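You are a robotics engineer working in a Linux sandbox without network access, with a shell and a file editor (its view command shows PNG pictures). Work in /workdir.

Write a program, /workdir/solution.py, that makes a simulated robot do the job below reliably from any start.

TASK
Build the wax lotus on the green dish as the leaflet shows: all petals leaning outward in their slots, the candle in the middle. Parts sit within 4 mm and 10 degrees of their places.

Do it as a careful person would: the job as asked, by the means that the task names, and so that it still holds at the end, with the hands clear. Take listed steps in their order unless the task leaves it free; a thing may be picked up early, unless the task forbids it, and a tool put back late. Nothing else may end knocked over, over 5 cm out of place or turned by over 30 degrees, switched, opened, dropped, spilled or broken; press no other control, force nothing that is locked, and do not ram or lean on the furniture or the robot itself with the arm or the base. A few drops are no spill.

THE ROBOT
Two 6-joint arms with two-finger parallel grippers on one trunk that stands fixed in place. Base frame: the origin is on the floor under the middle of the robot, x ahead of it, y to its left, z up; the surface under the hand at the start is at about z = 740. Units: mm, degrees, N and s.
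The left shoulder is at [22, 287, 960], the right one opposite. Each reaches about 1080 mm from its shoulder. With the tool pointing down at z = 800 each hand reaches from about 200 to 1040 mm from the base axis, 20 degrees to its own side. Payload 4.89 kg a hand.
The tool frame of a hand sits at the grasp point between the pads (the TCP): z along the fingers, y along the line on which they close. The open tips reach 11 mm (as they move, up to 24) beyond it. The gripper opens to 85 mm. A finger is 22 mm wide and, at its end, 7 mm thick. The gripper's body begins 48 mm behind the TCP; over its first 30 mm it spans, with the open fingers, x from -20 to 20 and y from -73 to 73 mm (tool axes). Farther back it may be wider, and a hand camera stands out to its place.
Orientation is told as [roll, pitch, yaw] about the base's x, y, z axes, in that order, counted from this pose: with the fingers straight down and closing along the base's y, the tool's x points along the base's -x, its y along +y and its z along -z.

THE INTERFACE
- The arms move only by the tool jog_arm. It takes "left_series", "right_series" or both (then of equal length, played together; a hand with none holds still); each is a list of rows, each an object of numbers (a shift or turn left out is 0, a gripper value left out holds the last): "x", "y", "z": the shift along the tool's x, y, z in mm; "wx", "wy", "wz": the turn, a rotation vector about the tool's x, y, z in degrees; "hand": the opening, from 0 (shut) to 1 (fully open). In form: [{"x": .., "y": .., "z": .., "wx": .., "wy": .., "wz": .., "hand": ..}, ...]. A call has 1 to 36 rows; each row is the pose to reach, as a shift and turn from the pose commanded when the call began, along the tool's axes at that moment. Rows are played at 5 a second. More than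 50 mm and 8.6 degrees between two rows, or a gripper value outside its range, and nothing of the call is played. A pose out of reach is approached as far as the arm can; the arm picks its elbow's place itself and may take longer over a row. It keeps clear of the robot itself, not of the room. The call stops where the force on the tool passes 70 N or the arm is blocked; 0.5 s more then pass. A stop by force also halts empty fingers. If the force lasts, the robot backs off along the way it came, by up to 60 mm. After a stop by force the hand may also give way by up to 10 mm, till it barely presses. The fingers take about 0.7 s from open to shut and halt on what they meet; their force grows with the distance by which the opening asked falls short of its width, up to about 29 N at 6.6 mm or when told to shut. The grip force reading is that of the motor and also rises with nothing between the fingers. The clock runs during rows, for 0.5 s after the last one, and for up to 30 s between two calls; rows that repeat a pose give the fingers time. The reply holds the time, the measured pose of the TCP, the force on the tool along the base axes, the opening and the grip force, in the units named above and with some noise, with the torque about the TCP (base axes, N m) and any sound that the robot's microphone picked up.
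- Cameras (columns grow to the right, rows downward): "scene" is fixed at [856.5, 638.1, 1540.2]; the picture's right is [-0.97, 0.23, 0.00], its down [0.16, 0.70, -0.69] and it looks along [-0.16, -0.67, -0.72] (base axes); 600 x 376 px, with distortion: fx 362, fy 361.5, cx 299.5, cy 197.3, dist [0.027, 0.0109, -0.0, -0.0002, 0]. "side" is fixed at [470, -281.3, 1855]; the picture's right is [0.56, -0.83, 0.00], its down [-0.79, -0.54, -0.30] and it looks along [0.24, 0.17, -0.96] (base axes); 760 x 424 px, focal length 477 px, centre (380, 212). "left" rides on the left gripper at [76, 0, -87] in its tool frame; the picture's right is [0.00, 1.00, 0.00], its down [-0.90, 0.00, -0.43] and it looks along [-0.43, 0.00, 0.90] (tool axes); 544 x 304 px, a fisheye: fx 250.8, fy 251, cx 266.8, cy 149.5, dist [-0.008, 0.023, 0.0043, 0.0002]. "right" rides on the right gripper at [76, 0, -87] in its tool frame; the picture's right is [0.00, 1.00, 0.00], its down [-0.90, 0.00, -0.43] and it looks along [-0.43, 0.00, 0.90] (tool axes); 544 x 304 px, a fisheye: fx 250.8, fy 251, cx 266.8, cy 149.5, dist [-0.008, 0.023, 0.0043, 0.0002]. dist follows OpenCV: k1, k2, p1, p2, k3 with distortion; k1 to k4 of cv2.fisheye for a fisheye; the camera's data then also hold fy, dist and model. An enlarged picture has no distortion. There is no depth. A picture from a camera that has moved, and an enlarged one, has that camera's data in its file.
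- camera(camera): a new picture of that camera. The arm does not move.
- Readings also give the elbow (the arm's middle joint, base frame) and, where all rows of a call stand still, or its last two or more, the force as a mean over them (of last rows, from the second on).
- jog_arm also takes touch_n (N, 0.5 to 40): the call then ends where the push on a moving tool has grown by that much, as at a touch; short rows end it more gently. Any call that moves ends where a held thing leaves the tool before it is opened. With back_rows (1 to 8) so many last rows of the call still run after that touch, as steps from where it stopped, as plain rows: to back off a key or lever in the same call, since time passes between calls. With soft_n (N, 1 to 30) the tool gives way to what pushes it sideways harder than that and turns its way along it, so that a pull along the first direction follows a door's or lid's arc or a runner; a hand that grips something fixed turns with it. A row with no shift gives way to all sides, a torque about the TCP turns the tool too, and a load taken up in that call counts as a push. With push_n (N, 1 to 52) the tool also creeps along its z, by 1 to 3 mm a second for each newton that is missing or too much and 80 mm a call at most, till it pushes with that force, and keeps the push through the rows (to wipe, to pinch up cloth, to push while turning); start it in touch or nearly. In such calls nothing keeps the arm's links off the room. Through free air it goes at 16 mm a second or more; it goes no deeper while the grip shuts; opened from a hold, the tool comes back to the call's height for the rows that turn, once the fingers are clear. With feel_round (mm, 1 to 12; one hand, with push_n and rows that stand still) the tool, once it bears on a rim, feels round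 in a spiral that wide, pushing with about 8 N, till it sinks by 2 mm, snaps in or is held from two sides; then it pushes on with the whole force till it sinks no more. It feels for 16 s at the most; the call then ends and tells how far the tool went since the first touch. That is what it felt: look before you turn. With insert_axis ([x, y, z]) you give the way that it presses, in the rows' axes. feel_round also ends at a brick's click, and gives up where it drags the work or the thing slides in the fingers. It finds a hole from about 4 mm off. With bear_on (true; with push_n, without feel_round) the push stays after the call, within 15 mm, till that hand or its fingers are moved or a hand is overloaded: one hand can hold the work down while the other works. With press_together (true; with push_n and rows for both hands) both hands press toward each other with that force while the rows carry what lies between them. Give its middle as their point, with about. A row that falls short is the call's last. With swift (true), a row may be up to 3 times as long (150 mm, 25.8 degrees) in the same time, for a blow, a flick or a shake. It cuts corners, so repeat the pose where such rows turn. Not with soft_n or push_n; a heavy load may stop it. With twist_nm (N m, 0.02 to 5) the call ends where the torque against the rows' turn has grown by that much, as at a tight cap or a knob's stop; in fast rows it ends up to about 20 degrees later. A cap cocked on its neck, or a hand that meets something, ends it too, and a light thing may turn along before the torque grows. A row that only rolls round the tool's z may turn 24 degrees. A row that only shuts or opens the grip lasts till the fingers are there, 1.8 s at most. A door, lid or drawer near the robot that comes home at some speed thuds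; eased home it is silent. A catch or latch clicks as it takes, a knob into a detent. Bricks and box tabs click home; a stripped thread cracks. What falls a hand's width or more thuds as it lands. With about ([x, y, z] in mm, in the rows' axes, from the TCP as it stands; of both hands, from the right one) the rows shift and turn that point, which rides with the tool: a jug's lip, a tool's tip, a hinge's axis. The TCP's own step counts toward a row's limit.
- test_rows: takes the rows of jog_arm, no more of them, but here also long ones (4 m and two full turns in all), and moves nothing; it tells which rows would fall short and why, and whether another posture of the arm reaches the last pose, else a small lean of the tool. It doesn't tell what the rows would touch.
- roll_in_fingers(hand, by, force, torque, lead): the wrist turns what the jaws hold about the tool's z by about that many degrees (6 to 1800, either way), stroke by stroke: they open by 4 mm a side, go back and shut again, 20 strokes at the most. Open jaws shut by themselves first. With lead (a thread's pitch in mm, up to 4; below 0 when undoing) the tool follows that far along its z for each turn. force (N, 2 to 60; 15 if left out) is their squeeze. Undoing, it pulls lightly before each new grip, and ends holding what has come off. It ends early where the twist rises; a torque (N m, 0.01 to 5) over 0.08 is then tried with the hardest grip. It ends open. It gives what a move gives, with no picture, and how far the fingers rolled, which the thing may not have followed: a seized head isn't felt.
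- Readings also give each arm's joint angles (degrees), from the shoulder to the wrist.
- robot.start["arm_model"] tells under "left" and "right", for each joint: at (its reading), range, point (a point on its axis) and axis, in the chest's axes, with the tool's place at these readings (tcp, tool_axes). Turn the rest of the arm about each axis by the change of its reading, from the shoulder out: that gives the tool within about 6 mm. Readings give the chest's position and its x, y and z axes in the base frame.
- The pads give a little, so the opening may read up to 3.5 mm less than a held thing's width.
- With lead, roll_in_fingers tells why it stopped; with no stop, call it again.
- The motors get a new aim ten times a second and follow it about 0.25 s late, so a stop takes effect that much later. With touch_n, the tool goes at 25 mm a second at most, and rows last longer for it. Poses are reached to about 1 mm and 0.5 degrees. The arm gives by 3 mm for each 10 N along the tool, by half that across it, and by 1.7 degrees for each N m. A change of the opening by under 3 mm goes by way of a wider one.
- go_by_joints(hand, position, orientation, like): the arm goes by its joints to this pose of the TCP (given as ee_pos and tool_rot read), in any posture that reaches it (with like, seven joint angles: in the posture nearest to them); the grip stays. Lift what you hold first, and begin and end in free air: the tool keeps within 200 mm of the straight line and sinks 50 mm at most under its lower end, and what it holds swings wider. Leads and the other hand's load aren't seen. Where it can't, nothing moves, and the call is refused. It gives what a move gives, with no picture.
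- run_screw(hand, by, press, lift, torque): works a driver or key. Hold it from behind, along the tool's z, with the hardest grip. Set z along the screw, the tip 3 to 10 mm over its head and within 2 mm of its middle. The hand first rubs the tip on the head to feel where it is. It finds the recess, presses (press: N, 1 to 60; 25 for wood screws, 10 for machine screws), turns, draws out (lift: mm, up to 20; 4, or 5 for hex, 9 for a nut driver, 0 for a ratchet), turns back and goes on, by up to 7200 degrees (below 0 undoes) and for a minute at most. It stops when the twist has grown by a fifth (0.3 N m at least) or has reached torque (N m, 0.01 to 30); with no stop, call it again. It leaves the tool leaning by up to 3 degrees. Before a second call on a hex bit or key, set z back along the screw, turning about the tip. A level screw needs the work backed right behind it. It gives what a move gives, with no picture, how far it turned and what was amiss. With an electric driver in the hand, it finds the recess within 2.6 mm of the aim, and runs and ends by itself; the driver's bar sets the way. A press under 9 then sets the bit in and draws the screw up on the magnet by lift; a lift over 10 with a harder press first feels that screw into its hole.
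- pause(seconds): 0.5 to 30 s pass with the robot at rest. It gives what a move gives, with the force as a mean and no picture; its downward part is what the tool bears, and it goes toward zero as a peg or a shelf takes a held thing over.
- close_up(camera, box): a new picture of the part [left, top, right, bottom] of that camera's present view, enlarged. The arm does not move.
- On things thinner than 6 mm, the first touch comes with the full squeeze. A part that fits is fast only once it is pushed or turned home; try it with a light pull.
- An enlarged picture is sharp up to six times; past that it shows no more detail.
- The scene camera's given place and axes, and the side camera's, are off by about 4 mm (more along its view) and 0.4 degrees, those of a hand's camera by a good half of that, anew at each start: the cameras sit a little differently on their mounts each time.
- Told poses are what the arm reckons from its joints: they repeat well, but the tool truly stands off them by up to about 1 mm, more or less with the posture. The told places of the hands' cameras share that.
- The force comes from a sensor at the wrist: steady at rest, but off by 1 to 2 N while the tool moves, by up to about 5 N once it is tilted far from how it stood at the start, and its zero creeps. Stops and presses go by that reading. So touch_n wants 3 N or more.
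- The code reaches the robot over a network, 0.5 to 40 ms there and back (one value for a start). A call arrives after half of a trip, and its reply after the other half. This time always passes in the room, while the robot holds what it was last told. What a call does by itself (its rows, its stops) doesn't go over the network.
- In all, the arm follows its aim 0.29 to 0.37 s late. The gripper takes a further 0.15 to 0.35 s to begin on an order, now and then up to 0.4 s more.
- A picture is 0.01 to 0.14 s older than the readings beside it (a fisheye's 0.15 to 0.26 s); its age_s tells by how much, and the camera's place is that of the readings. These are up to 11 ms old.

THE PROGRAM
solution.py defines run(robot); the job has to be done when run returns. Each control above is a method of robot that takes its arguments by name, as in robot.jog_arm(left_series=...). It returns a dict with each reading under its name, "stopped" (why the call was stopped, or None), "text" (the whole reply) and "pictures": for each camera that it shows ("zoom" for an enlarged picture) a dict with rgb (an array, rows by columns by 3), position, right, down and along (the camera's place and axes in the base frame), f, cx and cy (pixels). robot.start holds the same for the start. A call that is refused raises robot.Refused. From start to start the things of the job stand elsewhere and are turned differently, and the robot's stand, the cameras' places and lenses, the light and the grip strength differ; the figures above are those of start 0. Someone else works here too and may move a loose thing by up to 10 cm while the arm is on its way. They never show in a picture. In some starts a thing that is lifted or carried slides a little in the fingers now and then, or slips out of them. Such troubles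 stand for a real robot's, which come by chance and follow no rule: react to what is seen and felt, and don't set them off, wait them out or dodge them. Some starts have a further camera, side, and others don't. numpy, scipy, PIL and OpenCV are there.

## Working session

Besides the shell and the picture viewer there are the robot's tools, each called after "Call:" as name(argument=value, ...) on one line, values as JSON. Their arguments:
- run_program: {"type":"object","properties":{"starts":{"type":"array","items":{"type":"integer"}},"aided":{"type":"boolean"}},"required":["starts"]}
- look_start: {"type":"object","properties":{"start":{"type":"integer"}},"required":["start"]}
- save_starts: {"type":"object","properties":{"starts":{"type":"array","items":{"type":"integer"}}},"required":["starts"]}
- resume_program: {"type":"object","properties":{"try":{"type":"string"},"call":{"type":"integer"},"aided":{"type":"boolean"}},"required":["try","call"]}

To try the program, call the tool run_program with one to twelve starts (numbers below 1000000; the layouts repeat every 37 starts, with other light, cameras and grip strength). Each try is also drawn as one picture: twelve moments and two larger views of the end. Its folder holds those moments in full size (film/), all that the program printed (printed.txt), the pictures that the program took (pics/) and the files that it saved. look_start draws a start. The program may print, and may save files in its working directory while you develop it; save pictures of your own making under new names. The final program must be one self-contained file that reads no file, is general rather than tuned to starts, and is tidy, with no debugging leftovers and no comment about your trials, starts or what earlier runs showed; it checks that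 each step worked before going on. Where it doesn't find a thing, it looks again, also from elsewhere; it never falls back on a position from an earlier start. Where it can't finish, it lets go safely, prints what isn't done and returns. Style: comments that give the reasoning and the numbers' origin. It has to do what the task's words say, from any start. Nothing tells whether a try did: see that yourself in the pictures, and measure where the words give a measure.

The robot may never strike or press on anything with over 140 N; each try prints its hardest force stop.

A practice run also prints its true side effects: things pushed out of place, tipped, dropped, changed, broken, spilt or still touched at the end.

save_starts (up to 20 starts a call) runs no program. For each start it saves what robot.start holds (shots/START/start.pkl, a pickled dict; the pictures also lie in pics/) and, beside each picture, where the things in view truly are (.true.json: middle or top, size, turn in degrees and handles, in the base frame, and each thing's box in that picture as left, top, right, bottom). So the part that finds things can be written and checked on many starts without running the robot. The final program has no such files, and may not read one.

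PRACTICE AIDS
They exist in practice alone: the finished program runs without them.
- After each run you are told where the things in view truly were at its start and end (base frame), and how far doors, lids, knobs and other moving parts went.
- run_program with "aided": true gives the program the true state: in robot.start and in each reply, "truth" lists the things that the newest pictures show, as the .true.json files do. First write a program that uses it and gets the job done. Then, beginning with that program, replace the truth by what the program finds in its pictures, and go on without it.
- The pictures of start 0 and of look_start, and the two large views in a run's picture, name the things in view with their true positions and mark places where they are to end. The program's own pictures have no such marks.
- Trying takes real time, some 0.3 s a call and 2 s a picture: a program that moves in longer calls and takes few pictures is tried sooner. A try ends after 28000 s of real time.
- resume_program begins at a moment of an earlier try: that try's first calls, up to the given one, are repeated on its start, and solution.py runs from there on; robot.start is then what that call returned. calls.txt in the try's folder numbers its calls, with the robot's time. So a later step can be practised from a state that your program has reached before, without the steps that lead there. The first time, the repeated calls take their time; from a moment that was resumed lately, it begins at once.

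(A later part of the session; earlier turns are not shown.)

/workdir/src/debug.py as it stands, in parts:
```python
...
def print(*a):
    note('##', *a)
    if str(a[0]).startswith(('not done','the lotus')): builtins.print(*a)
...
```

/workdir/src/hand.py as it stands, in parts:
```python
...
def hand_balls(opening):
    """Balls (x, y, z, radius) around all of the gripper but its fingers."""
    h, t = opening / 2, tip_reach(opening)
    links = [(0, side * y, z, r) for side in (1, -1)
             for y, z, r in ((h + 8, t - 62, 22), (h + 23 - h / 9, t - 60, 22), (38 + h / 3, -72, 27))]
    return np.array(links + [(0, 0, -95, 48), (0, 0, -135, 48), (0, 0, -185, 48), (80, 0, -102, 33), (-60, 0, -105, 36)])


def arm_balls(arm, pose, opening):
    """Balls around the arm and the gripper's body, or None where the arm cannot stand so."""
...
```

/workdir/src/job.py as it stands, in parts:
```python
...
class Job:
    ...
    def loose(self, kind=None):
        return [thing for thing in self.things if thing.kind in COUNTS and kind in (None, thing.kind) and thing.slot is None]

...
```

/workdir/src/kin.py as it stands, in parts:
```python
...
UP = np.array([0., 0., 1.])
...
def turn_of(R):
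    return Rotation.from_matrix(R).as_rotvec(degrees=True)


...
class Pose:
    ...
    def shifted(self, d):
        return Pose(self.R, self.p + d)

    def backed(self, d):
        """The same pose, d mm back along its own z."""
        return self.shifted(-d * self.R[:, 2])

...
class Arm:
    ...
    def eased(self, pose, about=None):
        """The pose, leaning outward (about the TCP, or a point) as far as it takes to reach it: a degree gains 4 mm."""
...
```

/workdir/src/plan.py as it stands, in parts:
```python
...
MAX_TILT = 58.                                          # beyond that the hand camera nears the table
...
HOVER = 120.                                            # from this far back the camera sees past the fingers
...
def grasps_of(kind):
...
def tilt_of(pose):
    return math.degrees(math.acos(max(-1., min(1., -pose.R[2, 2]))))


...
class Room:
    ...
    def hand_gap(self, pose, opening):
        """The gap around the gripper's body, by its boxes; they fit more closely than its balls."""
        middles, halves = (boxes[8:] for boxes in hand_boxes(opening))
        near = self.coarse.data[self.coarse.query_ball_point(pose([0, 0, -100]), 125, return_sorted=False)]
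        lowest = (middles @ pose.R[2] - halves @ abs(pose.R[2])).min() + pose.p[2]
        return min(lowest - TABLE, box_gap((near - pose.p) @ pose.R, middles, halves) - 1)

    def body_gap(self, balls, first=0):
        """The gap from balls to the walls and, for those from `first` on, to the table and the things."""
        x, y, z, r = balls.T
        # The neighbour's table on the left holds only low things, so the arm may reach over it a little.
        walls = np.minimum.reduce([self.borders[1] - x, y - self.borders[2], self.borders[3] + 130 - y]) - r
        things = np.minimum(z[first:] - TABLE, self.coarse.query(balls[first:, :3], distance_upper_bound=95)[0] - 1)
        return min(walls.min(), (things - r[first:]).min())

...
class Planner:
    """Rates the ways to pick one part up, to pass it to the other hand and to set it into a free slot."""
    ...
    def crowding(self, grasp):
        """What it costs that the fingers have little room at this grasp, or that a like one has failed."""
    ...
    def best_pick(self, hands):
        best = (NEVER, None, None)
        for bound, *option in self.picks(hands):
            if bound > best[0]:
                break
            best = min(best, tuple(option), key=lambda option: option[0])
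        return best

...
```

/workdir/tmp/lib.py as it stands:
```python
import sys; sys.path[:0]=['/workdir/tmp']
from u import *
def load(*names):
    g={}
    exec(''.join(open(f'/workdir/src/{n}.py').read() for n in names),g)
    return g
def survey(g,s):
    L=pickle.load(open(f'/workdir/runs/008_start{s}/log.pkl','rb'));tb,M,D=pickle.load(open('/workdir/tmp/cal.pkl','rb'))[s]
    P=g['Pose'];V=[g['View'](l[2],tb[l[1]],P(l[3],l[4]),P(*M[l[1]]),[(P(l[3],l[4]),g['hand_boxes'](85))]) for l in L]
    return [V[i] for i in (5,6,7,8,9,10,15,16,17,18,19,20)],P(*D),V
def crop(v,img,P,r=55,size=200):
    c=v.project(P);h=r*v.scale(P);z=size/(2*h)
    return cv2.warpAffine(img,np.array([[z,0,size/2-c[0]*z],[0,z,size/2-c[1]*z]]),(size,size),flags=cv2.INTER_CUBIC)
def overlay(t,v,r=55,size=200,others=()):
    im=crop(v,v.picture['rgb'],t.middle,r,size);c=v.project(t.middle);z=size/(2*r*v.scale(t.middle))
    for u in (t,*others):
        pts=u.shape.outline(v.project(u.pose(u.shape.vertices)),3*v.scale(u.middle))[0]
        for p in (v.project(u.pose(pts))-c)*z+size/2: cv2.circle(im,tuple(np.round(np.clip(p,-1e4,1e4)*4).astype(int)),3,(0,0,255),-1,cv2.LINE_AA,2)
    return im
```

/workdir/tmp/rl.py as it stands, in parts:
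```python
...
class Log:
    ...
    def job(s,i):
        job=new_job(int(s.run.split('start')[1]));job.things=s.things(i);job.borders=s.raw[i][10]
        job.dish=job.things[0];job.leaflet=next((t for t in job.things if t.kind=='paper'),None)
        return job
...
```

View /workdir/runs/017_start4/film.png

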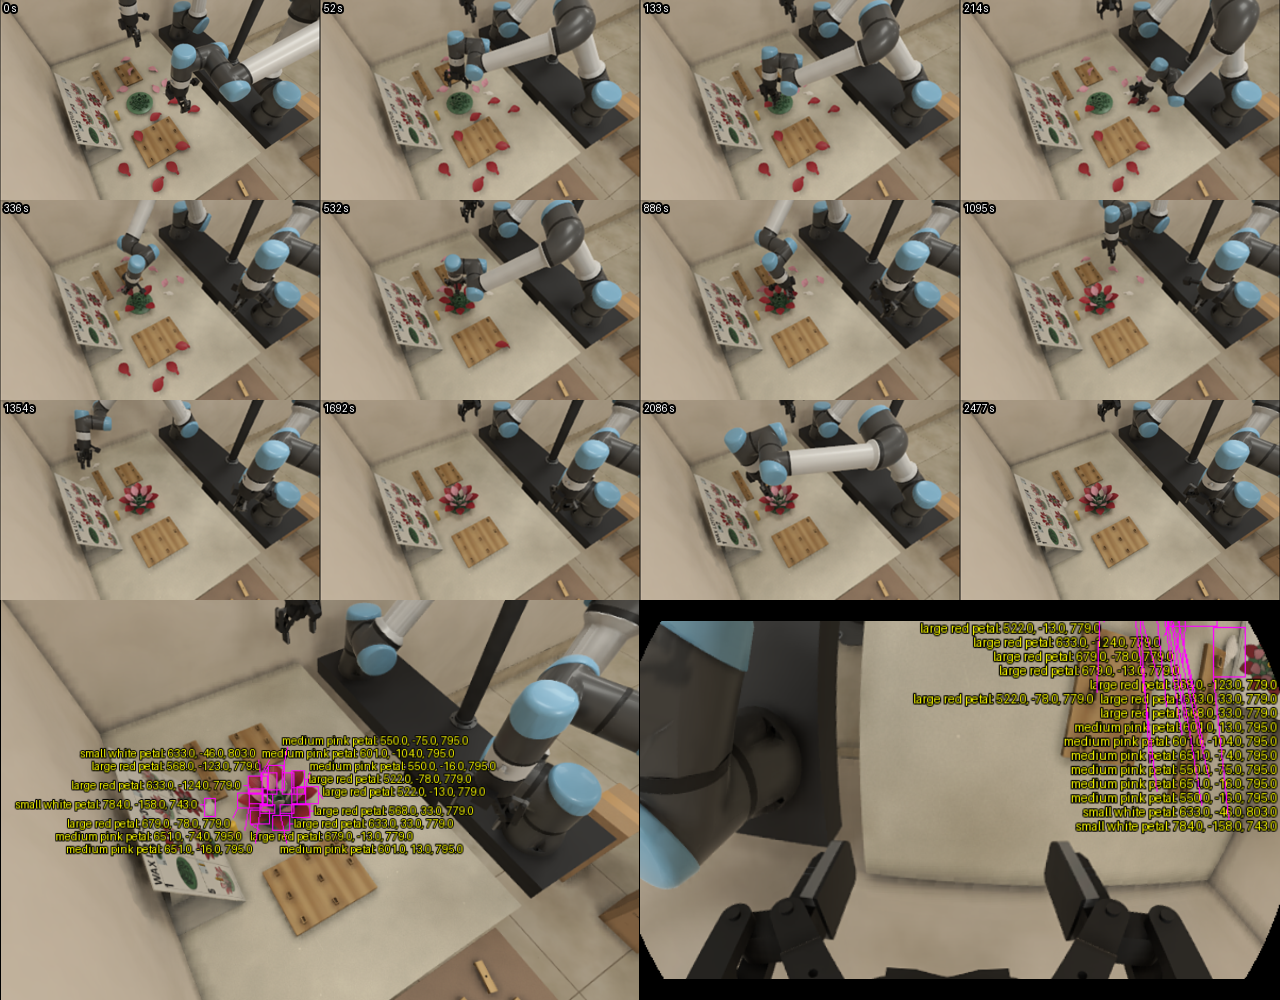

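```bash
cd /workdir; sed -n 735,768p runs/017_start17/calls.txt | cut -c1-330; cat src/debug.py; cat src/kin.py | sed -n 90,187p
```

```text
735 1656.4 s close_up
736 1659.7 s jog_arm
737 1659.7 s close_up
738 1677.1 s jog_arm
739 1682.8 s jog_arm
740 1682.8 s close_up
741 1684.9 s jog_arm
742 1684.9 s close_up
743 1697.1 s jog_arm
744 1700.0 s jog_arm
745 1701.5 s jog_arm
746 1703.3 s jog_arm
747 1708.0 s jog_arm
748 1713.1 s jog_arm
749 1713.1 s close_up
750 1716.0 s jog_arm
751 1716.0 s close_up
752 1719.4 s jog_arm
753 1719.4 s close_up
754 1734.4 s jog_arm
755 1740.8 s jog_arm
756 1740.8 s close_up
757 1742.8 s jog_arm
758 1742.9 s close_up
759 1752.8 s jog_arm
760 1755.9 s jog_arm
761 1757.8 s jog_arm
762 1759.6 s jog_arm
763 1764.5 s jog_arm
764 1769.6 s jog_arm
765 1769.6 s close_up
766 1772.5 s jog_arm
767 1772.5 s close_up
768 1775.8 s jog_arm


import resource, pickle, time, traceback, builtins, os
import ctypes; LIBC = ctypes.CDLL(None)
LOG, T0, JOB = [], time.time(), []
np.set_printoptions(precision=1, suppress=True, linewidth=200)
def _f(x): return f'{x:.2f}' if isinstance(x, (float, np.floating)) else str(x)
def note(*a):
    LIBC.malloc_trim(0)
    t = max(h.reply['t'] for h in JOB[0].hands) if JOB else 0
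    with open('log.txt', 'a') as f: f.write(f'{t:6.0f} {time.time() - T0:5.0f} c{CALLS[0]} ' + ' '.join(map(_f, a)) + '\n')
def print(*a):
    note('##', *a)
    if str(a[0]).startswith(('not done','the lotus')): builtins.print(*a)
def snap(tag, found, before):
    d = before.pose.inv() @ found.pose
    ids = [v.id for v in found.views]
    note(tag, found.kind, 'q', found.quality, 'views', ids, 'moved', d.p, turn_of(d.R), 'up', found.pose.R[2] * 10, 'low', found.lowest - TABLE)
    dump(('fit', tag, found.kind, found.colour, (found.pose.R, found.pose.p), (before.pose.R, before.pose.p), found.quality, ids, [v.pose.p for v in found.views]))
def dump(entry):
    with open('log.pkl', 'ab') as f: pickle.dump(entry, f)
_zoom, _init, _run, CALLS = Job.zoom, Job.__init__, run, [0]
def zoom(self, hand, box):
    v = _zoom(self, hand, box); v.id = len(LOG); LOG.append(0)
    pic = {k: x for k, x in v.picture.items() if k != 'rgb'}
    dump(('view', v.id, hand.side, cv2.imencode('.png', v.picture['rgb'])[1], pic, hand.table, (hand.mount.R, hand.mount.p), hand.offset,
          [(h.pose.R, h.pose.p, h.width) for h in self.hands], [(t.kind, t.pose.R, t.pose.p, t.slot, len(t.shape.vertices)) for t in self.things], self.borders))
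    return v
def init(self, robot):
    _init(self, robot); JOB[:] = [self]
Job.zoom, Job.__init__ = zoom, init
class Counted:
    def __init__(self, robot): self._r = robot
    def __getattr__(self, name):
        x = getattr(self._r, name)
        if name not in ('jog_arm', 'close_up', 'camera', 'pause'): return x
        def call(**k):
            CALLS[0] += 1; r = x(**k)
            if r.get('stopped') and 'touch_n' not in k: note('STOP', r['stopped'][:200])
            extra = [l for l in r['text'].split('\n') if any(w in l for w in ('sound', 'hear', 'thud', 'click', 'crack'))]
            if extra: note('SOUND', extra)
            return r
        return call
def run(robot):
    if 'LIMIT' in globals():
        _set = Job.build_in
        def limited(self, part):
            if len(self.built()) >= LIMIT: raise SystemError('limit')
            _set(self, part)
        Job.build_in = limited
    try: _run(Counted(robot))
    except Exception: builtins.print(traceback.format_exc()[-900:]); note(traceback.format_exc())
    builtins.print('built', len(JOB[0].built()), 'real', round(time.time() - T0), 'cpu', round(time.process_time()), 'MB', resource.getrusage(resource.RUSAGE_SELF).ru_maxrss // 1024)
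def resume(blob):
    import base64
    S = pickle.loads(base64.b64decode(blob))
    def first_look(self):
        for h in self.hands:
            h.table, m, h.offset = S[h.side]; h.mount = Pose(*m); h.read(h.reply); h.aim = h.pose; h.opening = h.width
        self.borders = S['borders']
        for k, R, p, slot, n in S['things']:
            shape = None
            if k == 'green': shape = dish_shape()
            if k == 'paper': shape = Shape(8., hull([[x - 32, y, z] for y in (-213, 213) for x, z in ((0, 0), (138, 284), (145, 284), (145, 0))]))
            if k == 'wood':
                shape = [s for (l, w), xs, ys in RACKS for s in [Shape(3.5, block(l / 2, w / 2, 0, BOARD, .8), *[block(5.6, 9.5, BOARD, POST, pose=Pose(p=[x, y, 0])) for x in xs for y in ys])] if len(s.vertices) == n][0]
            t = Thing(k, Pose(R, p), shape); t.slot = slot; self.things.append(t)
            if k == 'green': self.dish = t
            if k == 'paper': self.leaflet = t
        self.inspect(); self.search(self.dish.pose.p)
    Job.first_look = first_look
    def read(self, reply):
        get = lambda name: reply[f'{self.side}_{name}']
        R = Rotation.from_euler('xyz', get('tool_rot'), degrees=True).as_matrix() @ DOWN
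        self.pose = Pose(R, get('ee_pos') + self.offset)
        self.width, self.force = get('width'), np.array(get('ft_force'))
        self.reply = reply

    def wrist_axes(self, p, z):
        """For a TCP and tool direction: the wrist's centre, the arm plane's normal, the wrist's cross axis."""
        centre = p - TOOL * z
        d = centre - self.base
        pan = math.atan2(d[1], d[0]) - math.asin(self.sign * SIDEWAYS / max(math.hypot(d[0], d[1]), 2 * SIDEWAYS))
        normal = np.array([-math.sin(pan), math.cos(pan), 0.])
        return centre, normal, unit(cross(z, normal))

    def roll(self, pose):
        """The last joint's angle, counted about the tool's z."""
        axis = self.wrist_axes(pose.p, pose.R[:, 2])[2]
        return math.degrees(math.atan2(axis @ pose.R[:, 1], -axis @ pose.R[:, 0]))

    def pose_of(self, p, z, roll):
        x = -self.wrist_axes(p, z)[2]
        return Pose(np.c_[x, cross(z, x), z] @ rot_z(roll), p)

    def joints(self, pose):
        """Elbow, two wrist points and wrist centre for a pose, or None where the arm cannot stand so."""
        z = pose.R[:, 2]
        centre, normal, axis = self.wrist_axes(pose.p, z)
        ahead = cross(normal, UP)
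        wrist = centre - WRIST * axis
        r, h = (wrist - self.base) @ ahead, wrist[2] - self.base[2]
        span = math.hypot(r, h)
        # Stay off the stretched elbow, the folded elbow, the lined-up wrist and the roll's stop.
        if not 260 < span < SPAN or abs(z @ normal) > 0.88 or abs(self.roll(pose)) > ROLL_LIMIT:
            return None
        lift = math.atan2(h, r) + math.acos((span ** 2 + UPPER ** 2 - FORE ** 2) / (2 * span * UPPER))
        elbow = self.base + UPPER * (math.cos(lift) * ahead + math.sin(lift) * UP) + 7 * self.sign * normal
        return elbow, wrist - 127 * self.sign * normal, wrist, centre

    def eased(self, pose, about=None):
        """The pose, leaning outward (about the TCP, or a point) as far as it takes to reach it: a degree gains 4 mm."""
        pivot = Pose(p=pose.p if about is None else about)
        for _ in range(5):
            centre, normal, axis = self.wrist_axes(pose.p, pose.R[:, 2])
            way = centre - WRIST * axis - self.base
            excess = np.linalg.norm(way - (way @ normal) * normal) - (SPAN - 0.3)
            if excess < 0.2:
                break
            pose = pivot @ Pose(turn(-normal * min(excess / 4, 6))) @ pivot.inv() @ pose
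        return pose

    def line(self, a, b, step=45., spin=8.):
        """Poses from a to b: the TCP goes straight and the roll never passes its stop."""
        roll_a, roll_b = self.roll(a), self.roll(b)
        gap, turned = a.gap(b)
        n = max(1, math.ceil(gap / step), math.ceil(max(turned, abs(roll_b - roll_a) * 0.8) / spin))
        while True:
            poses = [a] + [self.pose_of(a.p + (b.p - a.p) * t, unit(a.R[:, 2] * (1 - t) + b.R[:, 2] * t),
                                        roll_a + (roll_b - roll_a) * t) for t in np.arange(1, n) / n] + [b]
            poses = [self.eased(pose) for pose in poses]
            if max(u.gap(v)[1] for u, v in zip(poses, poses[1:])) <= spin + 0.3:
                return poses[1:]
            n = math.ceil(n * 1.15)

    def play(self, poses, opening=None, **options):
        """Play poses as rows. Returns why it stopped, or None."""
        if opening is not None:
            self.opening = opening
        while poses:
            rows = []
            for pose in poses[:36]:
                step = self.aim.inv() @ pose
                spin = turn_of(step.R)
                if np.linalg.norm(spin) > 165:      # a rotation vector flips at 180 degrees
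                    break
                rows.append(dict(zip(('x', 'y', 'z', 'wx', 'wy', 'wz'), map(float, np.r_[step.p, spin]))))
                if opening is not None:
                    rows[-1]['hand'] = min(1., opening / 85.)
            reply = self.robot.jog_arm(**{self.side + '_series': rows}, **options)
            self.read(reply)
            self.aim, poses = poses[len(rows) - 1], poses[len(rows):]
            off, turned = self.aim.gap(self.pose)
            if reply['stopped'] or off > 12 or turned > 5:
                self.aim = self.pose
                return reply['stopped'] or 'fell short'
        # Rows count from the robot's own aim, which creeps from call to call; at rest the reading tells it.
        self.aim = self.pose
        return None

    def move(self, *goals, opening=None, step=45., spin=8., rest=2, **options):
        poses = [self.aim]
        for goal in goals:
            if max(goal.gap(poses[-1])) > 0.01 or goal is goals[-1]:
                poses += self.line(poses[-1], goal, step, spin)
        return self.play(poses[1:] + poses[-1:] * rest, opening, **options)

    def grip(self, opening):
        self.play([self.aim] * 3, opening)
```

```bash
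cd /workdir; cat tmp/rl.py; grep -n "push" runs/017_start17/log.txt | head -12 | cut -c1-200; python tmp/ep.py 017_start17 all | head -30 | cut -c1-250
```

```text
# run-log loader:  L=Log('014_start0'); L.view(id); L.fits ; CLI: python tmp/rl.py RUN id id ...  (draws last fit that used each view)
from world import *
class Log:
    def __init__(s,run):
        s.raw={};s.fits=[];s.run=run
        with open(f'/workdir/runs/{run}/log.pkl','rb') as f:
            while True:
                try: e=pickle.load(f)
                except EOFError: break
                if e[0]=='view': s.raw[e[1]]=e
                elif e[0]=='fit': s.fits.append(e)
    def things(s,i):
        out=[]
        for k,R,p,slot,n in s.raw[i][9]:
            t=thing(k,R,p,n);t.slot=slot;out.append(t)
        return out
    def hands(s,i): return [(Pose(R,p),w) for R,p,w in s.raw[i][8]]
    def view(s,i):
        _,_,side,png,pic,table,mount,off,hands,things,borders=s.raw[i][:11]
        pic=dict(pic,rgb=cv2.imdecode(png,1))
        scr=[(Pose(R,p),hand_boxes(round(w))) for R,p,w in hands]+[leaflet_screen(t) for t in s.things(i) if t.kind=='paper']
        v=View(pic,table,s.hands(i)[int(side=='left')][0],Pose(*mount),scr);v.id=i;v.side=side
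        return v
    def fit_of(s,i):
        fs=[f for f in s.fits if i in f[7]]
        return fs[0] if fs else None
    def job(s,i):
        job=new_job(int(s.run.split('start')[1]));job.things=s.things(i);job.borders=s.raw[i][10]
        job.dish=job.things[0];job.leaflet=next((t for t in job.things if t.kind=='paper'),None)
        return job
def draw(v,ts,r=55,size=300,img=None,cols=((0,0,255),(255,160,0),(0,255,0))):
    t=ts[0];im=crop(v,v.picture['rgb'] if img is None else img,t.middle,r,size);c=v.project(t.middle);z=size/(2*r*v.scale(t.middle))
    if im.ndim==2: im=np.dstack([np.uint8(im*255)]*3)
    for u,col in zip(ts,cols):
        pts=u.shape.outline(v.project(u.pose(u.shape.vertices)),2.5*v.scale(u.middle))[0]
        sh=v.shows(u.pose(pts))
        for p,k in zip((v.project(u.pose(pts))-c)*z+size/2,sh): cv2.circle(im,tuple(np.round(np.clip(p,-1e4,1e4)*4).astype(int)),4 if k else 1,col,-1,cv2.LINE_AA,2)
    return im
if __name__=='__main__':
    import os
    ims=[];labs=[]
    for a in sys.argv[1:]:
        if 'start' in a: L=Log(a);continue
        i=int(a);v=L.view(i);f=L.fit_of(i)
        if f and not os.environ.get('RAW'):
            v.pose=Pose(v.pose.R,f[8][f[7].index(i)])
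            ims.append(draw(v,[Thing(f[2],Pose(*f[4])),Thing(f[2],Pose(*f[5]))][:int(os.environ.get('N',2))],r=int(os.environ.get('R',55)),size=int(os.environ.get('S',320))));labs.append(f'{i} {f[1]} {f[6]:.2f}')
        else:
            S=int(os.environ.get('S',320));ims.append(cv2.resize(v.picture['rgb'],(S,S*v.size[1]//v.size[0]),interpolation=cv2.INTER_AREA));labs.append(str(i))
    grid(ims,int(os.environ.get('C',4)),'/workdir/tmp/o.png',labels=labs)
137:   553   800 c256 ## pushing a red part into the open
140:   619  1043 c261 push [887.7 246.6 759.3] [838.6 271.6 777. ] [ 51.1 -29.5   0. ]
141:   624  1048 c263 pushed 39.06 [ 0.3 -0.3  1.4]
393:  1484  2407 c683 ## pushing a white part into the open
396:  1522  2453 c690 push [924.5  34.4 744.3] [936.6  -2.3 767.3] [-28.5  49.4   0. ]
398:  1530  2462 c693 pushed 0.17 [-0.7 -1.1  0. ]
400:  1543  2480 c700 ## pushing a white part into the open
403:  1563  2509 c705 push [936.2  54.8 744.3] [937.5  98.4 767.9] [-14.8 -55.1   0. ]
404:  1570  2518 c708 pushed 0.11 [-0.2  0.8  2.7]
409:  1603  2558 c721 ## pushing a white part into the open
412:  1636  2611 c726 push [910.4  25.8 744.3] [887.4  71.8 764.6] [ 28.5 -49.4   0. ]
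414:  1642  2617 c729 pushed 42.93 [-0.5 -0.5  0. ]
c11 found {'red': 8, 'pink': 6, 'white': 5, 'candle': 1}
c47 layi Fp.98v22 (725,-108,749) L collar 2.24 t18/60 T-0.9 [collar 1 w15] H.91v24 put4 srch8651
c69 layi Fw.91v28 (890,-9,744) R collar 2.08 t0/80 T-0.1 [collar 1 w15] H.46v30 put5 srch8651 Fr.94v34 (708,148,786) R edges 0.01 t3/0 [edges 1 w50] H.89v36 S0:0.00 fl471/492 H.90v38 d12.6 H.85v39 in(-0.1,0.4,-11.9) seat.97v40 OK1
c119 Fr.91v41 (574,88,752) L edges 0.74 t22/20 [edges 1 w50] H.92v43 S2:0.31 fl216/272 H.88v45 d12.5 H.83v46 in(-0.2,0.8,-12.1) seat.92v47 OK2
c143 Fr.92v48 (608,247,752) R edges 0.74 t22/20 [edges 0 w50] H.88v50 S5:0.30 fl257/262 H.93v52 d12.4 H.89v53 in(-0.1,0.3,-11.9) seat.98v54 OK3
c167 Fr.98v55 (755,331,759) L edges 1.20 t12/20 [edges 0 w50] H.94v57 S6:0.43 fl210/229 H.94v59 d12.7 H.91v60 in(0.4,0.6,-12.1) seat.97v61 OK4
c189 Fr.93v62 (972,356,752) L edges 1.48 t22/20 [edges 1 w50] H.92v64 S4:0.46 fl186/229 H.93v66 d12.0 H.87v67 in(0.1,0.5,-12.0) seat.95v68 OK5
c212 Fr.94v69 (810,494,752) L edges 1.61 t12/30 [edges 0 w50] H.92v71 S1:1.02 fl86/116 H.93v73 d12.2 H.87v74 in(-0.3,0.7,-11.9) seat.94v75 OK6
c234 Fr.92v76 (964,451,752) L edges 3.29 t7/40 [edges 1 w49] H.92v78 S7:1.61 fl33/35 H.92v80 d11.7 H.92v81 in(0.3,1.1,-11.7) seat.94v82 OK7
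c252 layi Fr.95v83
c256 push Fr.97v85 push [887.7 246.6 759.3] [838.6 271.6 777. ] [ 51.1 -29.5 0. ] pushed 39.06 [ 0.3 -0.3 1.4] srch1651 Fr.95v90 (894,242,758) L collar 10.60 t25/30 [collar 1 w15] H.81v92 SNone:inf M4.31 H.76v93 [edges 0 w50] H.80v96 S3:3.42 fl257/42
c324 Fp.97v106 (627,-115,748) R edges 1.71 t22/40 [edges 1 w44] H.80v108 S0:1.35 fl112/162 H.77v110 d10.7 H.72v111 in(-0.1,0.7,-11.1) seat.97v112 OK9
c347 Fp.97v113 (570,-164,748) L edges 1.66 t32/30 T-0.3 [edges 0 w44] H.80v115 S4:0.76 fl202/264 H.77v117 d11.2 H.72v118 in(0.1,1.0,-11.1) seat.91v119 OK10
c371 Fp.95v120 (490,-25,748) R edges 1.72 t22/40 [edges 0 w44] H.82v122 S2:1.31 fl112/169 H.74v124 d10.9 H.72v125 in(-0.3,1.3,-11.6) seat.85v126 OK11
c393 Fp.98v127 (563,-268,748) R edges 3.03 t32/30 T-0.1 [edges 1 w44] H.90v129 S1:1.24 fl125/191 H.84v131 d10.8 H.73v132 in(0.2,0.4,-10.9) seat.85v133 OK12
c416 Fp.96v134 (878,-368,754) R edges 3.47 t32/20 [edges 0 w44] H.88v136 S5:0.51 fl204/260 H.85v138 d11.0 H.80v139 in(0.1,-0.2,-10.9) seat.95v140 OK13
c434 layi Fp.96v141 (801,-354,749) R collar 3.83 t27/60 T-1.2 [collar 3 w15] H.75v143 put4 srch0151 Fp.94v147 (551,-145,748) L edges 3.01 t32/30 T0.0 [edges 0 w44] H.89v149 S3:1.03 fl126/190 H.86v151 d11.0 H.83v152 in(0.6,0.6,-11.0) seat.91v153 OK14
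c483 Fw.93v154 (462,158,744) L edges 3.97 t0/80 T-0.2 [edges 0 w32] H.65v156 SNone:inf M1.48 H.61v157 [tip 0 w6] H.65v160 S0:0.10 fl168/248 H.47v163 d12.0 H.47v164 in(0.7,0.2,-11.9) seat.66v165 OK15
c521 Fw.83v166 (860,-121,754) R collar 6.68 t13/80 [collar 1 w15] H.66v168 SNone:inf M0.13 !STOP stopped in row 9 (right hand): the held thing left the tool; !SOUND ['heard: thud'] !the white part has left the fingers
c537 srch0041 Fw.89v172 (556,-90,744) R edges 3.97 t0/80 T-0.1 [edges 0 w32] H.74v174 SNone:inf M1.49 H.71v175 [tip 1 w6] H.61v178 S1:0.09 fl156/234 H.52v181 show  H.57v182 S1:0.10 fl158/234 H.51v185 d10.8 H.51v186 in(0.1,-0.2,-11.1) seat.77v187 OK16
c590 Fw.92v188 (730,-417,744) R edges 4.02 t0/80 T-0.2 [edges 0 w32] H.70v190 SNone:inf M1.49 H.74v191 [tip 1 w6] H.62v194 S2:0.09 fl125/199 H.49v197 d11.5 H.48v198 in(-0.5,0.2,-11.2) seat.74v199 OK17
c623 layi Fw.83v200 (900,-161,756) R collar 5.93 t5/60 [collar 1 w15] H.76v202 put3 srch0021 Fw.93v206 (551,-145,744) L edges 3.97 t0/80 T-0.1 [edges 1 w32] H.70v208 SNone:inf M1.54 H.63v209 [tip 0 w6] H.64v212 S3:0.11 fl110/169 H.59v215 d11.9 H.49v2
c683 push Fw.88v218 push [924.5 34.4 744.3] [936.6 -2.3 767.3] [-28.5 49.4 0. ] T-1.0 pushed 0.17 [-0.7 -1.1 0. ] srch0011
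c700 push Fw.87v223 push [936.2 54.8 744.3] [937.5 98.4 767.9] [-14.8 -55.1 0. ] pushed 0.11 [-0.2 0.8 2.7] srch0011
c716 layi Fw.94v228
c721 push Fw.86v230 push [910.4 25.8 744.3] [887.4 71.8 764.6] [ 28.5 -49.4 0. ] T-0.3 pushed 42.93 [-0.5 -0.5 0. ] srch0011
c737 push Fw.90v235 push [913.9 19.1 744.3] [895.1 64. 768. ] [ 31.5 -54.6 0. ] pushed 52.86 [-0.8 -0.3 -0.2] srch0011
c753 push Fw.90v240 push [914.1 18.8 744.3] [895.5 63.7 768. ] [ 31.5 -54.6 0. ] pushed 44.63 [-1. -2.2 3.1] srch0011
c769 push Fw.90v245 push [917.4 13.8 744.3] [904.2 61.1 768. ] [ 16.3 -60.9 0. ] pushed 51.41 [-0.6 -0.8 0.9] srch0011
c785 push Fw.86v250 push [919. 11.9 744.3] [904.1 62.7 764.6] [ 15.3 -57. 0. ] T-0.3 pushed 57.41 [-1.1 -0.7 0.6] srch0011Exception ignored on flushing sys.stdout:
BrokenPipeError: [Errno 32] Broken pipe
```

```bash
cd /workdir; RAW=1 S=400 C=3 python tmp/rl.py 017_start17 217 219 240 265 270 536 >/dev/null; cp tmp/o.png tmp/o1.png;  RAW=1 S=400 C=3 python tmp/rl.py 017_start4 226 227 228 231 244 246 >/dev/null; cp tmp/o.png tmp/o2.png
```

```text
(no output)
```

View /workdir/tmp/o1.png

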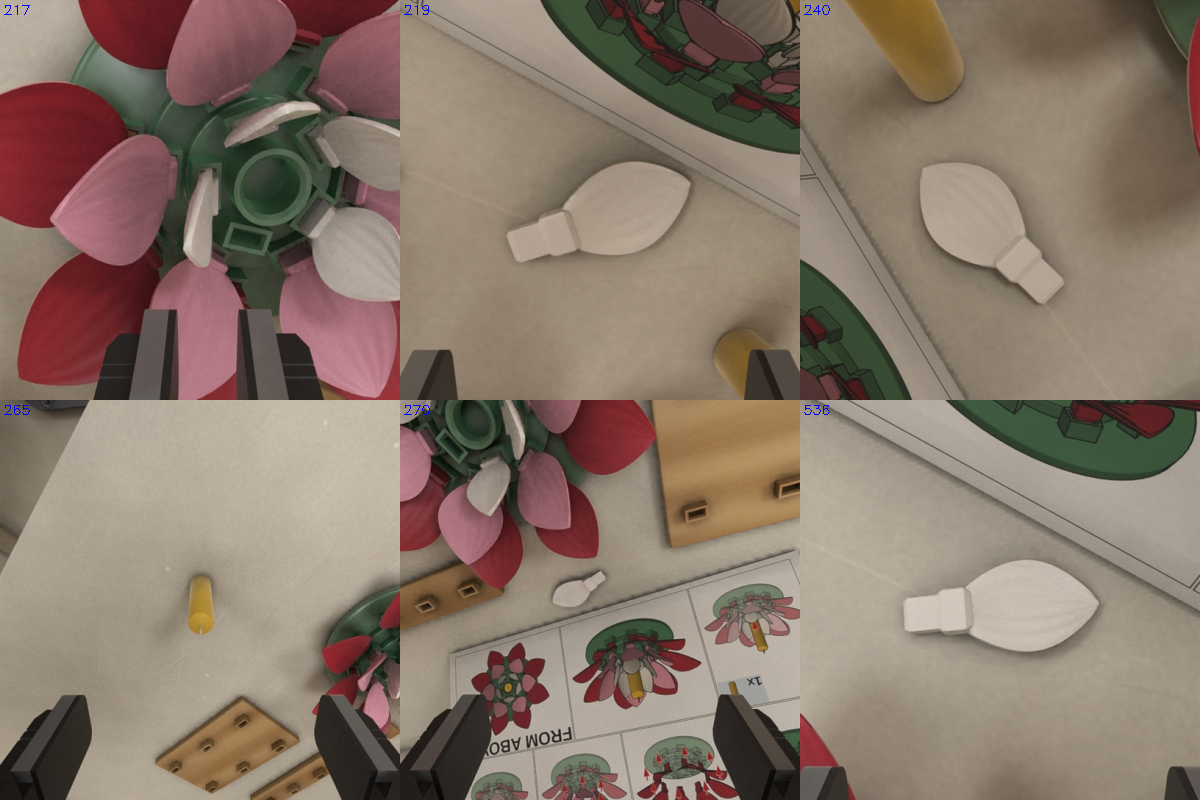

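View /workdir/tmp/o2.png

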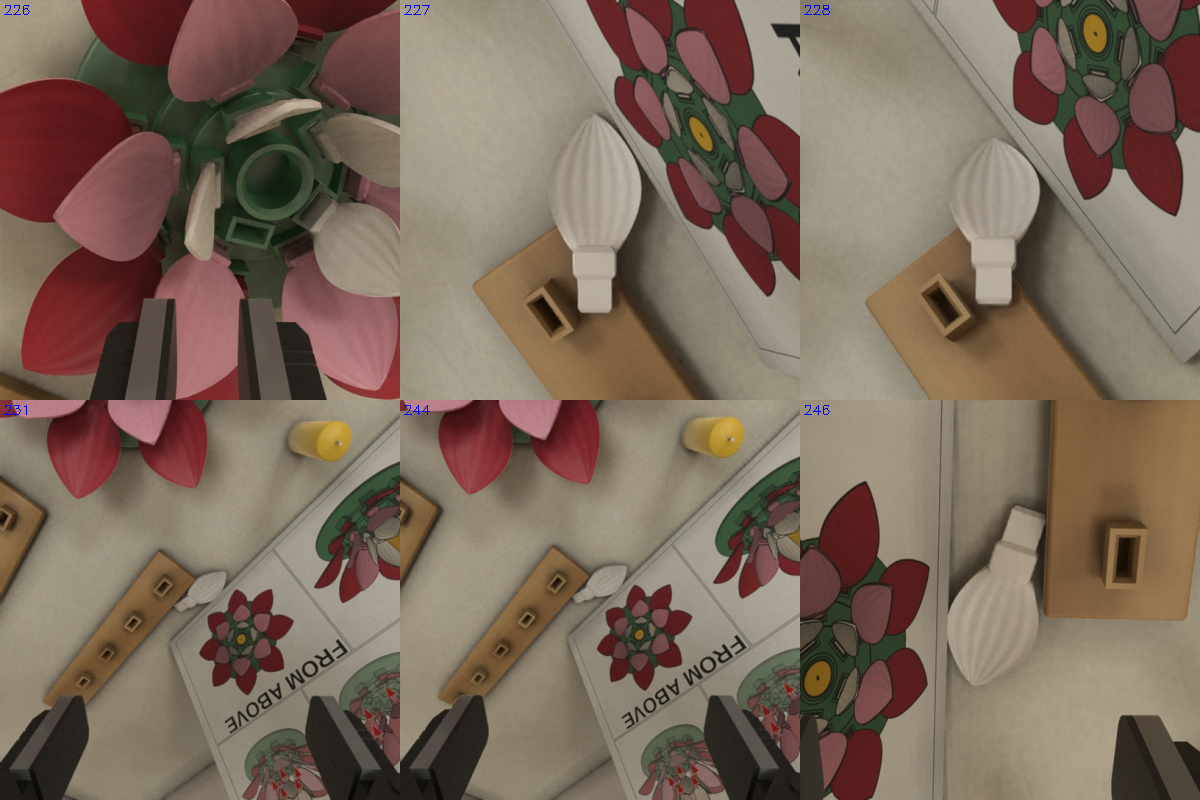

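```bash
cd /workdir; sed -n 1,89p src/kin.py; cat src/hand.py; cat tmp/world.py | head -40
```

```text
# ---------------------------------------------------------------- geometry helpers
UP = np.array([0., 0., 1.])
DOWN = np.diag([-1., 1., -1.])      # the tool's axes at roll = pitch = yaw = 0


def unit(v):
    return np.asarray(v, float) / np.linalg.norm(v)


def cross(a, b):
    return np.array([a[1] * b[2] - a[2] * b[1], a[2] * b[0] - a[0] * b[2], a[0] * b[1] - a[1] * b[0]])


def turn(vector):
    """Rotation matrix of a rotation vector given in degrees."""
    return cv2.Rodrigues(np.radians(np.asarray(vector, float)))[0]


def turn_of(R):
    return Rotation.from_matrix(R).as_rotvec(degrees=True)


def rot_x(a):
    return turn([a, 0, 0])


def rot_y(a):
    return turn([0, a, 0])


def rot_z(a):
    return turn([0, 0, a])


def angle(a, b):
    return math.degrees(math.acos(max(-1., min(1., float(unit(a) @ unit(b))))))


class Pose:
    """A rigid placement. pose @ pose chains, pose(points) maps points."""

    def __init__(self, R=None, p=(0, 0, 0)):
        self.R = np.eye(3) if R is None else np.asarray(R, float)
        self.p = np.asarray(p, float)

    def __matmul__(self, other):
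        return Pose(self.R @ other.R, self.R @ other.p + self.p)

    def __call__(self, points):
        return np.asarray(points, float) @ self.R.T + self.p

    def inv(self):
        return Pose(self.R.T, -self.R.T @ self.p)

    def shifted(self, d):
        return Pose(self.R, self.p + d)

    def backed(self, d):
        """The same pose, d mm back along its own z."""
        return self.shifted(-d * self.R[:, 2])

    def gap(self, other):
        return np.linalg.norm(self.p - other.p), np.linalg.norm(turn_of(self.R.T @ other.R))


# ---------------------------------------------------------------- the arms
# Link lengths as they follow from the joint points in robot.start["arm_model"].
UPPER, FORE, SIDEWAYS, WRIST, TOOL = 425., 392., 134., 100., 242.
ROLL_LIMIT = 171.                   # the last joint stops at 175 degrees
SPAN = 809.                         # from shoulder to wrist; at 817 mm the elbow is stretched


def tip_reach(width):
    """How far the finger tips stand beyond the TCP: they swing on 57 mm links, from 11 mm to 24 mm."""
    return 11 + 0.935 * (math.sqrt(57.15 ** 2 - (width / 2 - 4.9) ** 2) - 43.)


class Arm:
    """One arm: its kinematics, and moves given in the base frame."""

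    def __init__(self, robot, side):
        self.robot, self.side = robot, side
        self.sign = 1 if side == 'right' else -1
        self.base = np.array(robot.start['chest position']) + robot.start['arm_model'][side]['point'][0]
        self.offset = np.zeros(3)                       # added to told places, so that both arms agree on the dish
        self.read(robot.start)
        self.aim = self.pose
        self.opening = 85.



@functools.lru_cache(maxsize=None)
def hand_boxes(opening, shut=None):
    """Boxes around the gripper in its tool frame, measured in pictures: their middles and half sizes.

    With shut, they hold all that the fingers sweep between the two widths. The first eight are the fingers."""
    shut = opening if shut is None else shut
    h, g, t, u = opening / 2, shut / 2, tip_reach(shut), tip_reach(opening)
    fingers = [(11, g, h + 7, u - 38, t),                       # pad
               (8, g + 6, h + 13.5, u - 38, t - 4),             # the bar behind it
               (13.5, g + 1, h + 17, u - 50, t - 31),
               (13.5, g + 4, h + 30, u - 56, t - 40),           # knuckle
               (19.5, min(g + 1, max(12, g - 12)), h + 36 - h / 9, u - 62, t - 46),       # links
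               (19.5, 0, 58 + h / 3, -95, t - 60)]
    boxes = [(-x, x, *sorted((side * y0, side * y1)), z0, z1) for x, y0, y1, z0, z1 in fingers for side in (1, -1)]
    boxes += [(-32, 32, -44, 44, -100, -62), (-42, 42, -42, 42, -190, -95),     # body and flange
              (40, 102, -24, 24, -128, -78), (-85, -35, -25, 25, -130, -80)]    # camera, and the box opposite
    boxes = np.array(boxes, float).reshape(-1, 3, 2)
    return boxes.mean(2), np.ptp(boxes, axis=2) / 2


def box_gap(points, middles, halves):
    """The least distance from points to boxes; below zero for a point inside one."""
    if not len(points):
        return 99.
    d = abs(points.T - middles[:, :, None]) - halves[:, :, None]
    return float((np.linalg.norm(np.maximum(d, 0), axis=1) + np.minimum(d.max(1), 0)).min())


@functools.lru_cache(maxsize=None)
def hand_balls(opening):
    """Balls (x, y, z, radius) around all of the gripper but its fingers."""
    h, t = opening / 2, tip_reach(opening)
    links = [(0, side * y, z, r) for side in (1, -1)
             for y, z, r in ((h + 8, t - 62, 22), (h + 23 - h / 9, t - 60, 22), (38 + h / 3, -72, 27))]
    return np.array(links + [(0, 0, -95, 48), (0, 0, -135, 48), (0, 0, -185, 48), (80, 0, -102, 33), (-60, 0, -105, 36)])


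def arm_balls(arm, pose, opening):
    """Balls around the arm and the gripper's body, or None where the arm cannot stand so."""
    joints = arm.joints(pose)
    if joints is None:
        return None
    elbow, end, wrist, centre = joints
    hand = hand_balls(round(opening))
    # The wrist's housings are 80 mm thick and stand out by 58 mm; the elbow's is 120 mm thick.
    links = [(*(elbow + (end - elbow) * t), 72 if t == 0 else 48) for t in (0, .2, .4, .6, .8)]
    links += [(*end, 60), (*(end + wrist) / 2, 48), (*wrist, 60), (*(wrist + centre) / 2, 48), (*centre, 60)]
    return np.r_[np.c_[pose(hand[:, :3]), hand[:, 3]], links]


def ball_gap(a, b):
    return (np.linalg.norm(a[:, None, :3] - b[:, :3], axis=2) - a[:, 3:] - b[:, 3]).min()
from lib import *
import time,types
g=load('head','kin','hand','cam','shapes','dish','find','plan','job');g['note']=g['snap']=lambda *a:None;globals().update(g)
np.set_printoptions(suppress=True,linewidth=220,precision=1)
@functools.lru_cache(None)
def rack_shape(n):
    for (l,w),xs,ys in RACKS:
        s=Shape(3.5,block(l/2,w/2,0,BOARD,.8),*[block(5.6,9.5,BOARD,POST,pose=Pose(p=[x,y,0])) for x in xs for y in ys])
        if len(s.vertices)==n: return s
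WEDGE=Shape(8.,hull([[x-32,y,z] for y in (-213,213) for x,z in ((0,0),(138,284),(145,284),(145,0))]));DS=dish_shape()
def thing(k,R,p,n): return Thing(k,Pose(R,p),WEDGE if k=='paper' else rack_shape(n) if k=='wood' else DS if k=='green' else None)
def new_job(s):
    job=Job(types.SimpleNamespace(start=pickle.load(open(f'/workdir/shots/{s%20}/start.pkl','rb'))))
    for h in job.hands: h.pose=h.aim=h.home
    return job
def world(s):
    B,D,T=pickle.load(open('/workdir/tmp/worlds.pkl','rb'))[s];job=new_job(s)
    job.borders=B;job.dish=Thing('green',Pose(D[0],[*D[1][:2],740]),DS);job.things=[job.dish]+[thing(k,R,p,n) for k,R,p,q,n in T]
    for t in job.things:
        if t.kind=='candle' and t.pose.R[2,2]<0: t.pose=t.pose@Pose(rot_x(180),UP*87)
        if t.kind in COUNTS: t.pose=t.on_table()
    return job
```

```bash
cd /workdir; cat > tmp/why.py <<'E'
from rl import *
L=Log(sys.argv[1]);job=L.job(int(sys.argv[2]));kind=sys.argv[3]
print(job.borders,job.dish.pose.p,job.leaflet.pose.p,turn_of(job.leaflet.pose.R),[h.base for h in job.hands])
for part in job.loose(kind):
    P=Planner(job,part);print(part.middle,part.pose.R[2],'pick',P.best_pick(job.hands)[0])
    rows=[]
    for gr in grasps_of(kind):
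        pose=part.pose@gr.pose;t=tilt_of(pose)
        if t<MAX_TILT:
            c=gr.cost+(t/35)**2+P.crowding(gr)
            if c<12: rows.append((c,t,gr))
    rows.sort(key=lambda r:r[0]);seen=set()
    for c,t,gr in rows:
        key=(gr.name,round(t/8),*np.round(gr.pose.R[:,2]*3))
        if key in seen: continue
        seen.add(key);s=''
        for h in job.hands:
            for w in gr.both_ways:
                pose=part.pose@w.pose;s+=' |'
                for q in (pose,h.eased(pose.backed(HOVER)),h.eased(pose.shifted(UP*115))):
                    b=arm_balls(h,q,w.opening)
                    s+=' --' if b is None else ' %d'%min(P.room.body_gap(b,len(hand_balls(w.opening))),P.room.hand_gap(q,w.opening))
        print('%.1f t%d'%(c,t),gr.name,(part.pose@gr.pose).R[:,2]*10,s)
        if len(seen)>24: break
E
python tmp/why.py 017_start17 218 white; python tmp/why.py 017_start17 536 white
```

```text
[np.float64(350.64472023476606), np.float64(1146.644720234766), np.float64(-595.209426212403), np.float64(604.790573787597)] [750.6   4.8 740. ] [986.6  16.8 740. ] [0. 0. 0.] [array([  59.9, -420.1,  960. ]), array([ 59.9, 419.9, 960. ])]
[924.4  34.7 744.3] [-0.  -1.   0.2] pick 7.926727351142338
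1.3 t0 edges [  0.1  -0.1 -10. ]  | -- 98 98 | -- 98 98 | -- 98 98 | -- 98 98
1.5 t0 collar [  0.1  -0.1 -10. ]  | -- 98 98 | -- 98 98 | -- 98 98 | -- 98 98
2.2 t9 collar [-1.2  1.1 -9.9]  | -- 98 98 | -- 98 98 | -- 98 98 | -- 98 98
2.5 t19 collar [-2.4  2.3 -9.4]  | -- -- 98 | -- -- 98 | -- -- 98 | -- -- 98
3.0 t9 edges [-1.2  1.1 -9.9]  | -- 98 98 | -- 98 98 | -- 98 98 | -- 98 98
[np.float64(350.64472023476606), np.float64(1146.644720234766), np.float64(-595.209426212403), np.float64(604.790573787597)] [750.6   4.8 740. ] [986.6  16.8 740. ] [0. 0. 0.] [array([  59.9, -420.1,  960. ]), array([ 59.9, 419.9, 960. ])]
[920.6  18.9 744.3] [ 0.  -1.   0.2] pick inf
0.9 t0 edges [  0.   -0.1 -10. ]  | -- 98 98 | -- 98 98 | -- 98 98 | -- 98 98
1.5 t0 collar [  0.   -0.1 -10. ]  | -- 98 98 | -- 98 98 | -- 98 98 | -- 98 98
2.2 t9 collar [-0.9  1.4 -9.9]  | -- 98 98 | -- 98 98 | -- 98 98 | -- 98 98
2.5 t19 collar [-1.9  2.8 -9.4]  | -- 98 98 | -- 98 98 | -- -- 98 | -- -- 98
2.8 t9 edges [-0.9  1.4 -9.9]  | -- 98 98 | -- 98 98 | -- 98 98 | -- 98 98
3.4 t10 edges [ 1.  -1.5 -9.8]  | -- 98 98 | -- 98 98 | -- 98 98 | -- 98 98
3.7 t0 ends [ -0.    0.1 -10. ]  | -- 98 98 | -- 98 98 | -- 98 98 | -- 98 98
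```

```bash
cd /workdir; python tmp/why.py 017_start4 229 white; python tmp/why.py 017_start4 250 white; grep -n -A8 "c717" runs/017_start4/log.txt | cut -c1-220; R=45 S=400 C=3 python tmp/rl.py 017_start4 227 228 232 233 245 246
```

```text
[np.float64(200.5367028780522), np.float64(992.5367028780522), np.float64(-644.9783753682166), np.float64(555.0216246317834)] [600.5 -45.  740. ] [836.5 -41.  740. ] [ 0.  0. -2.] [array([  59.9, -420. ,  960.2]), array([ 59.9, 420. , 960.2])]
[ 778.1 -169.4  754.1] [-0.  -1.  -0.1] pick 5.2319321325939265
5.2 t31 collar [ 2.7  4.6 -8.5]  | 19 98 98 | 19 98 98 | -- 98 98 | -- 98 98
5.7 t30 collar [-4.1 -2.8 -8.7]  | -15 -15 11 | -16 -2 20 | -- -6 31 | -- -1 37
[np.float64(200.5367028780522), np.float64(992.5367028780522), np.float64(-644.9783753682166), np.float64(555.0216246317834)] [600.5 -45.  740. ] [836.5 -41.  740. ] [ 0.  0. -2.] [array([  59.9, -420. ,  960.2]), array([ 59.9, 420. , 960.2])]
[ 784.5 -157.8  744.3] [-0.  -1.   0.2] pick inf
387:  1621  2663 c717 seated white q 0.75 views [226] moved [0.2 0.  0.4] [-0.1  0.9 -0.9] up [-0.1 -0.9 10. ] low 29.76
388:  1621  2663 c717 ## white part 18 is in place
389:  1621  2666 c717 ## laying a white part down elsewhere
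390-  1635  2680 c722 found white q 0.67 views [227, 228] moved [-0.5 -1.6  0.3] [ -5.1  -1.  -10.7] up [-0.3 -9.9 -1.4] low -4.12
391-  1635  2680 c722 settled 0.67 [-0.3 -9.9 -1.4] -4.12
392-  1635  2681 c722 pick white [ 778.1 -169.4  754.1] right collar cost 5.18 tilt 31.97 theta 130.00
393-  1643  2688 c725 closed collar 1.87 0.00 15.00 [-2.1  0.9  4.1]
394-  1647  2691 c727 ## trouble: the grasp on the white part failed
395-  1663  2709 c734 searched [ 778.5 -169.3  755. ] {'red': 0, 'pink': 0, 'white': 1, 'candle': 1}
396-  1663  2709 c734 ## pushing a white part into the open
397-  1700  2765 c739 found white q 0.74 views [232, 233] moved [-0.5  0.3  0.9] [-2.9  1.2 -2.6] up [-1.8 -9.8  1.2] low -1.93
```

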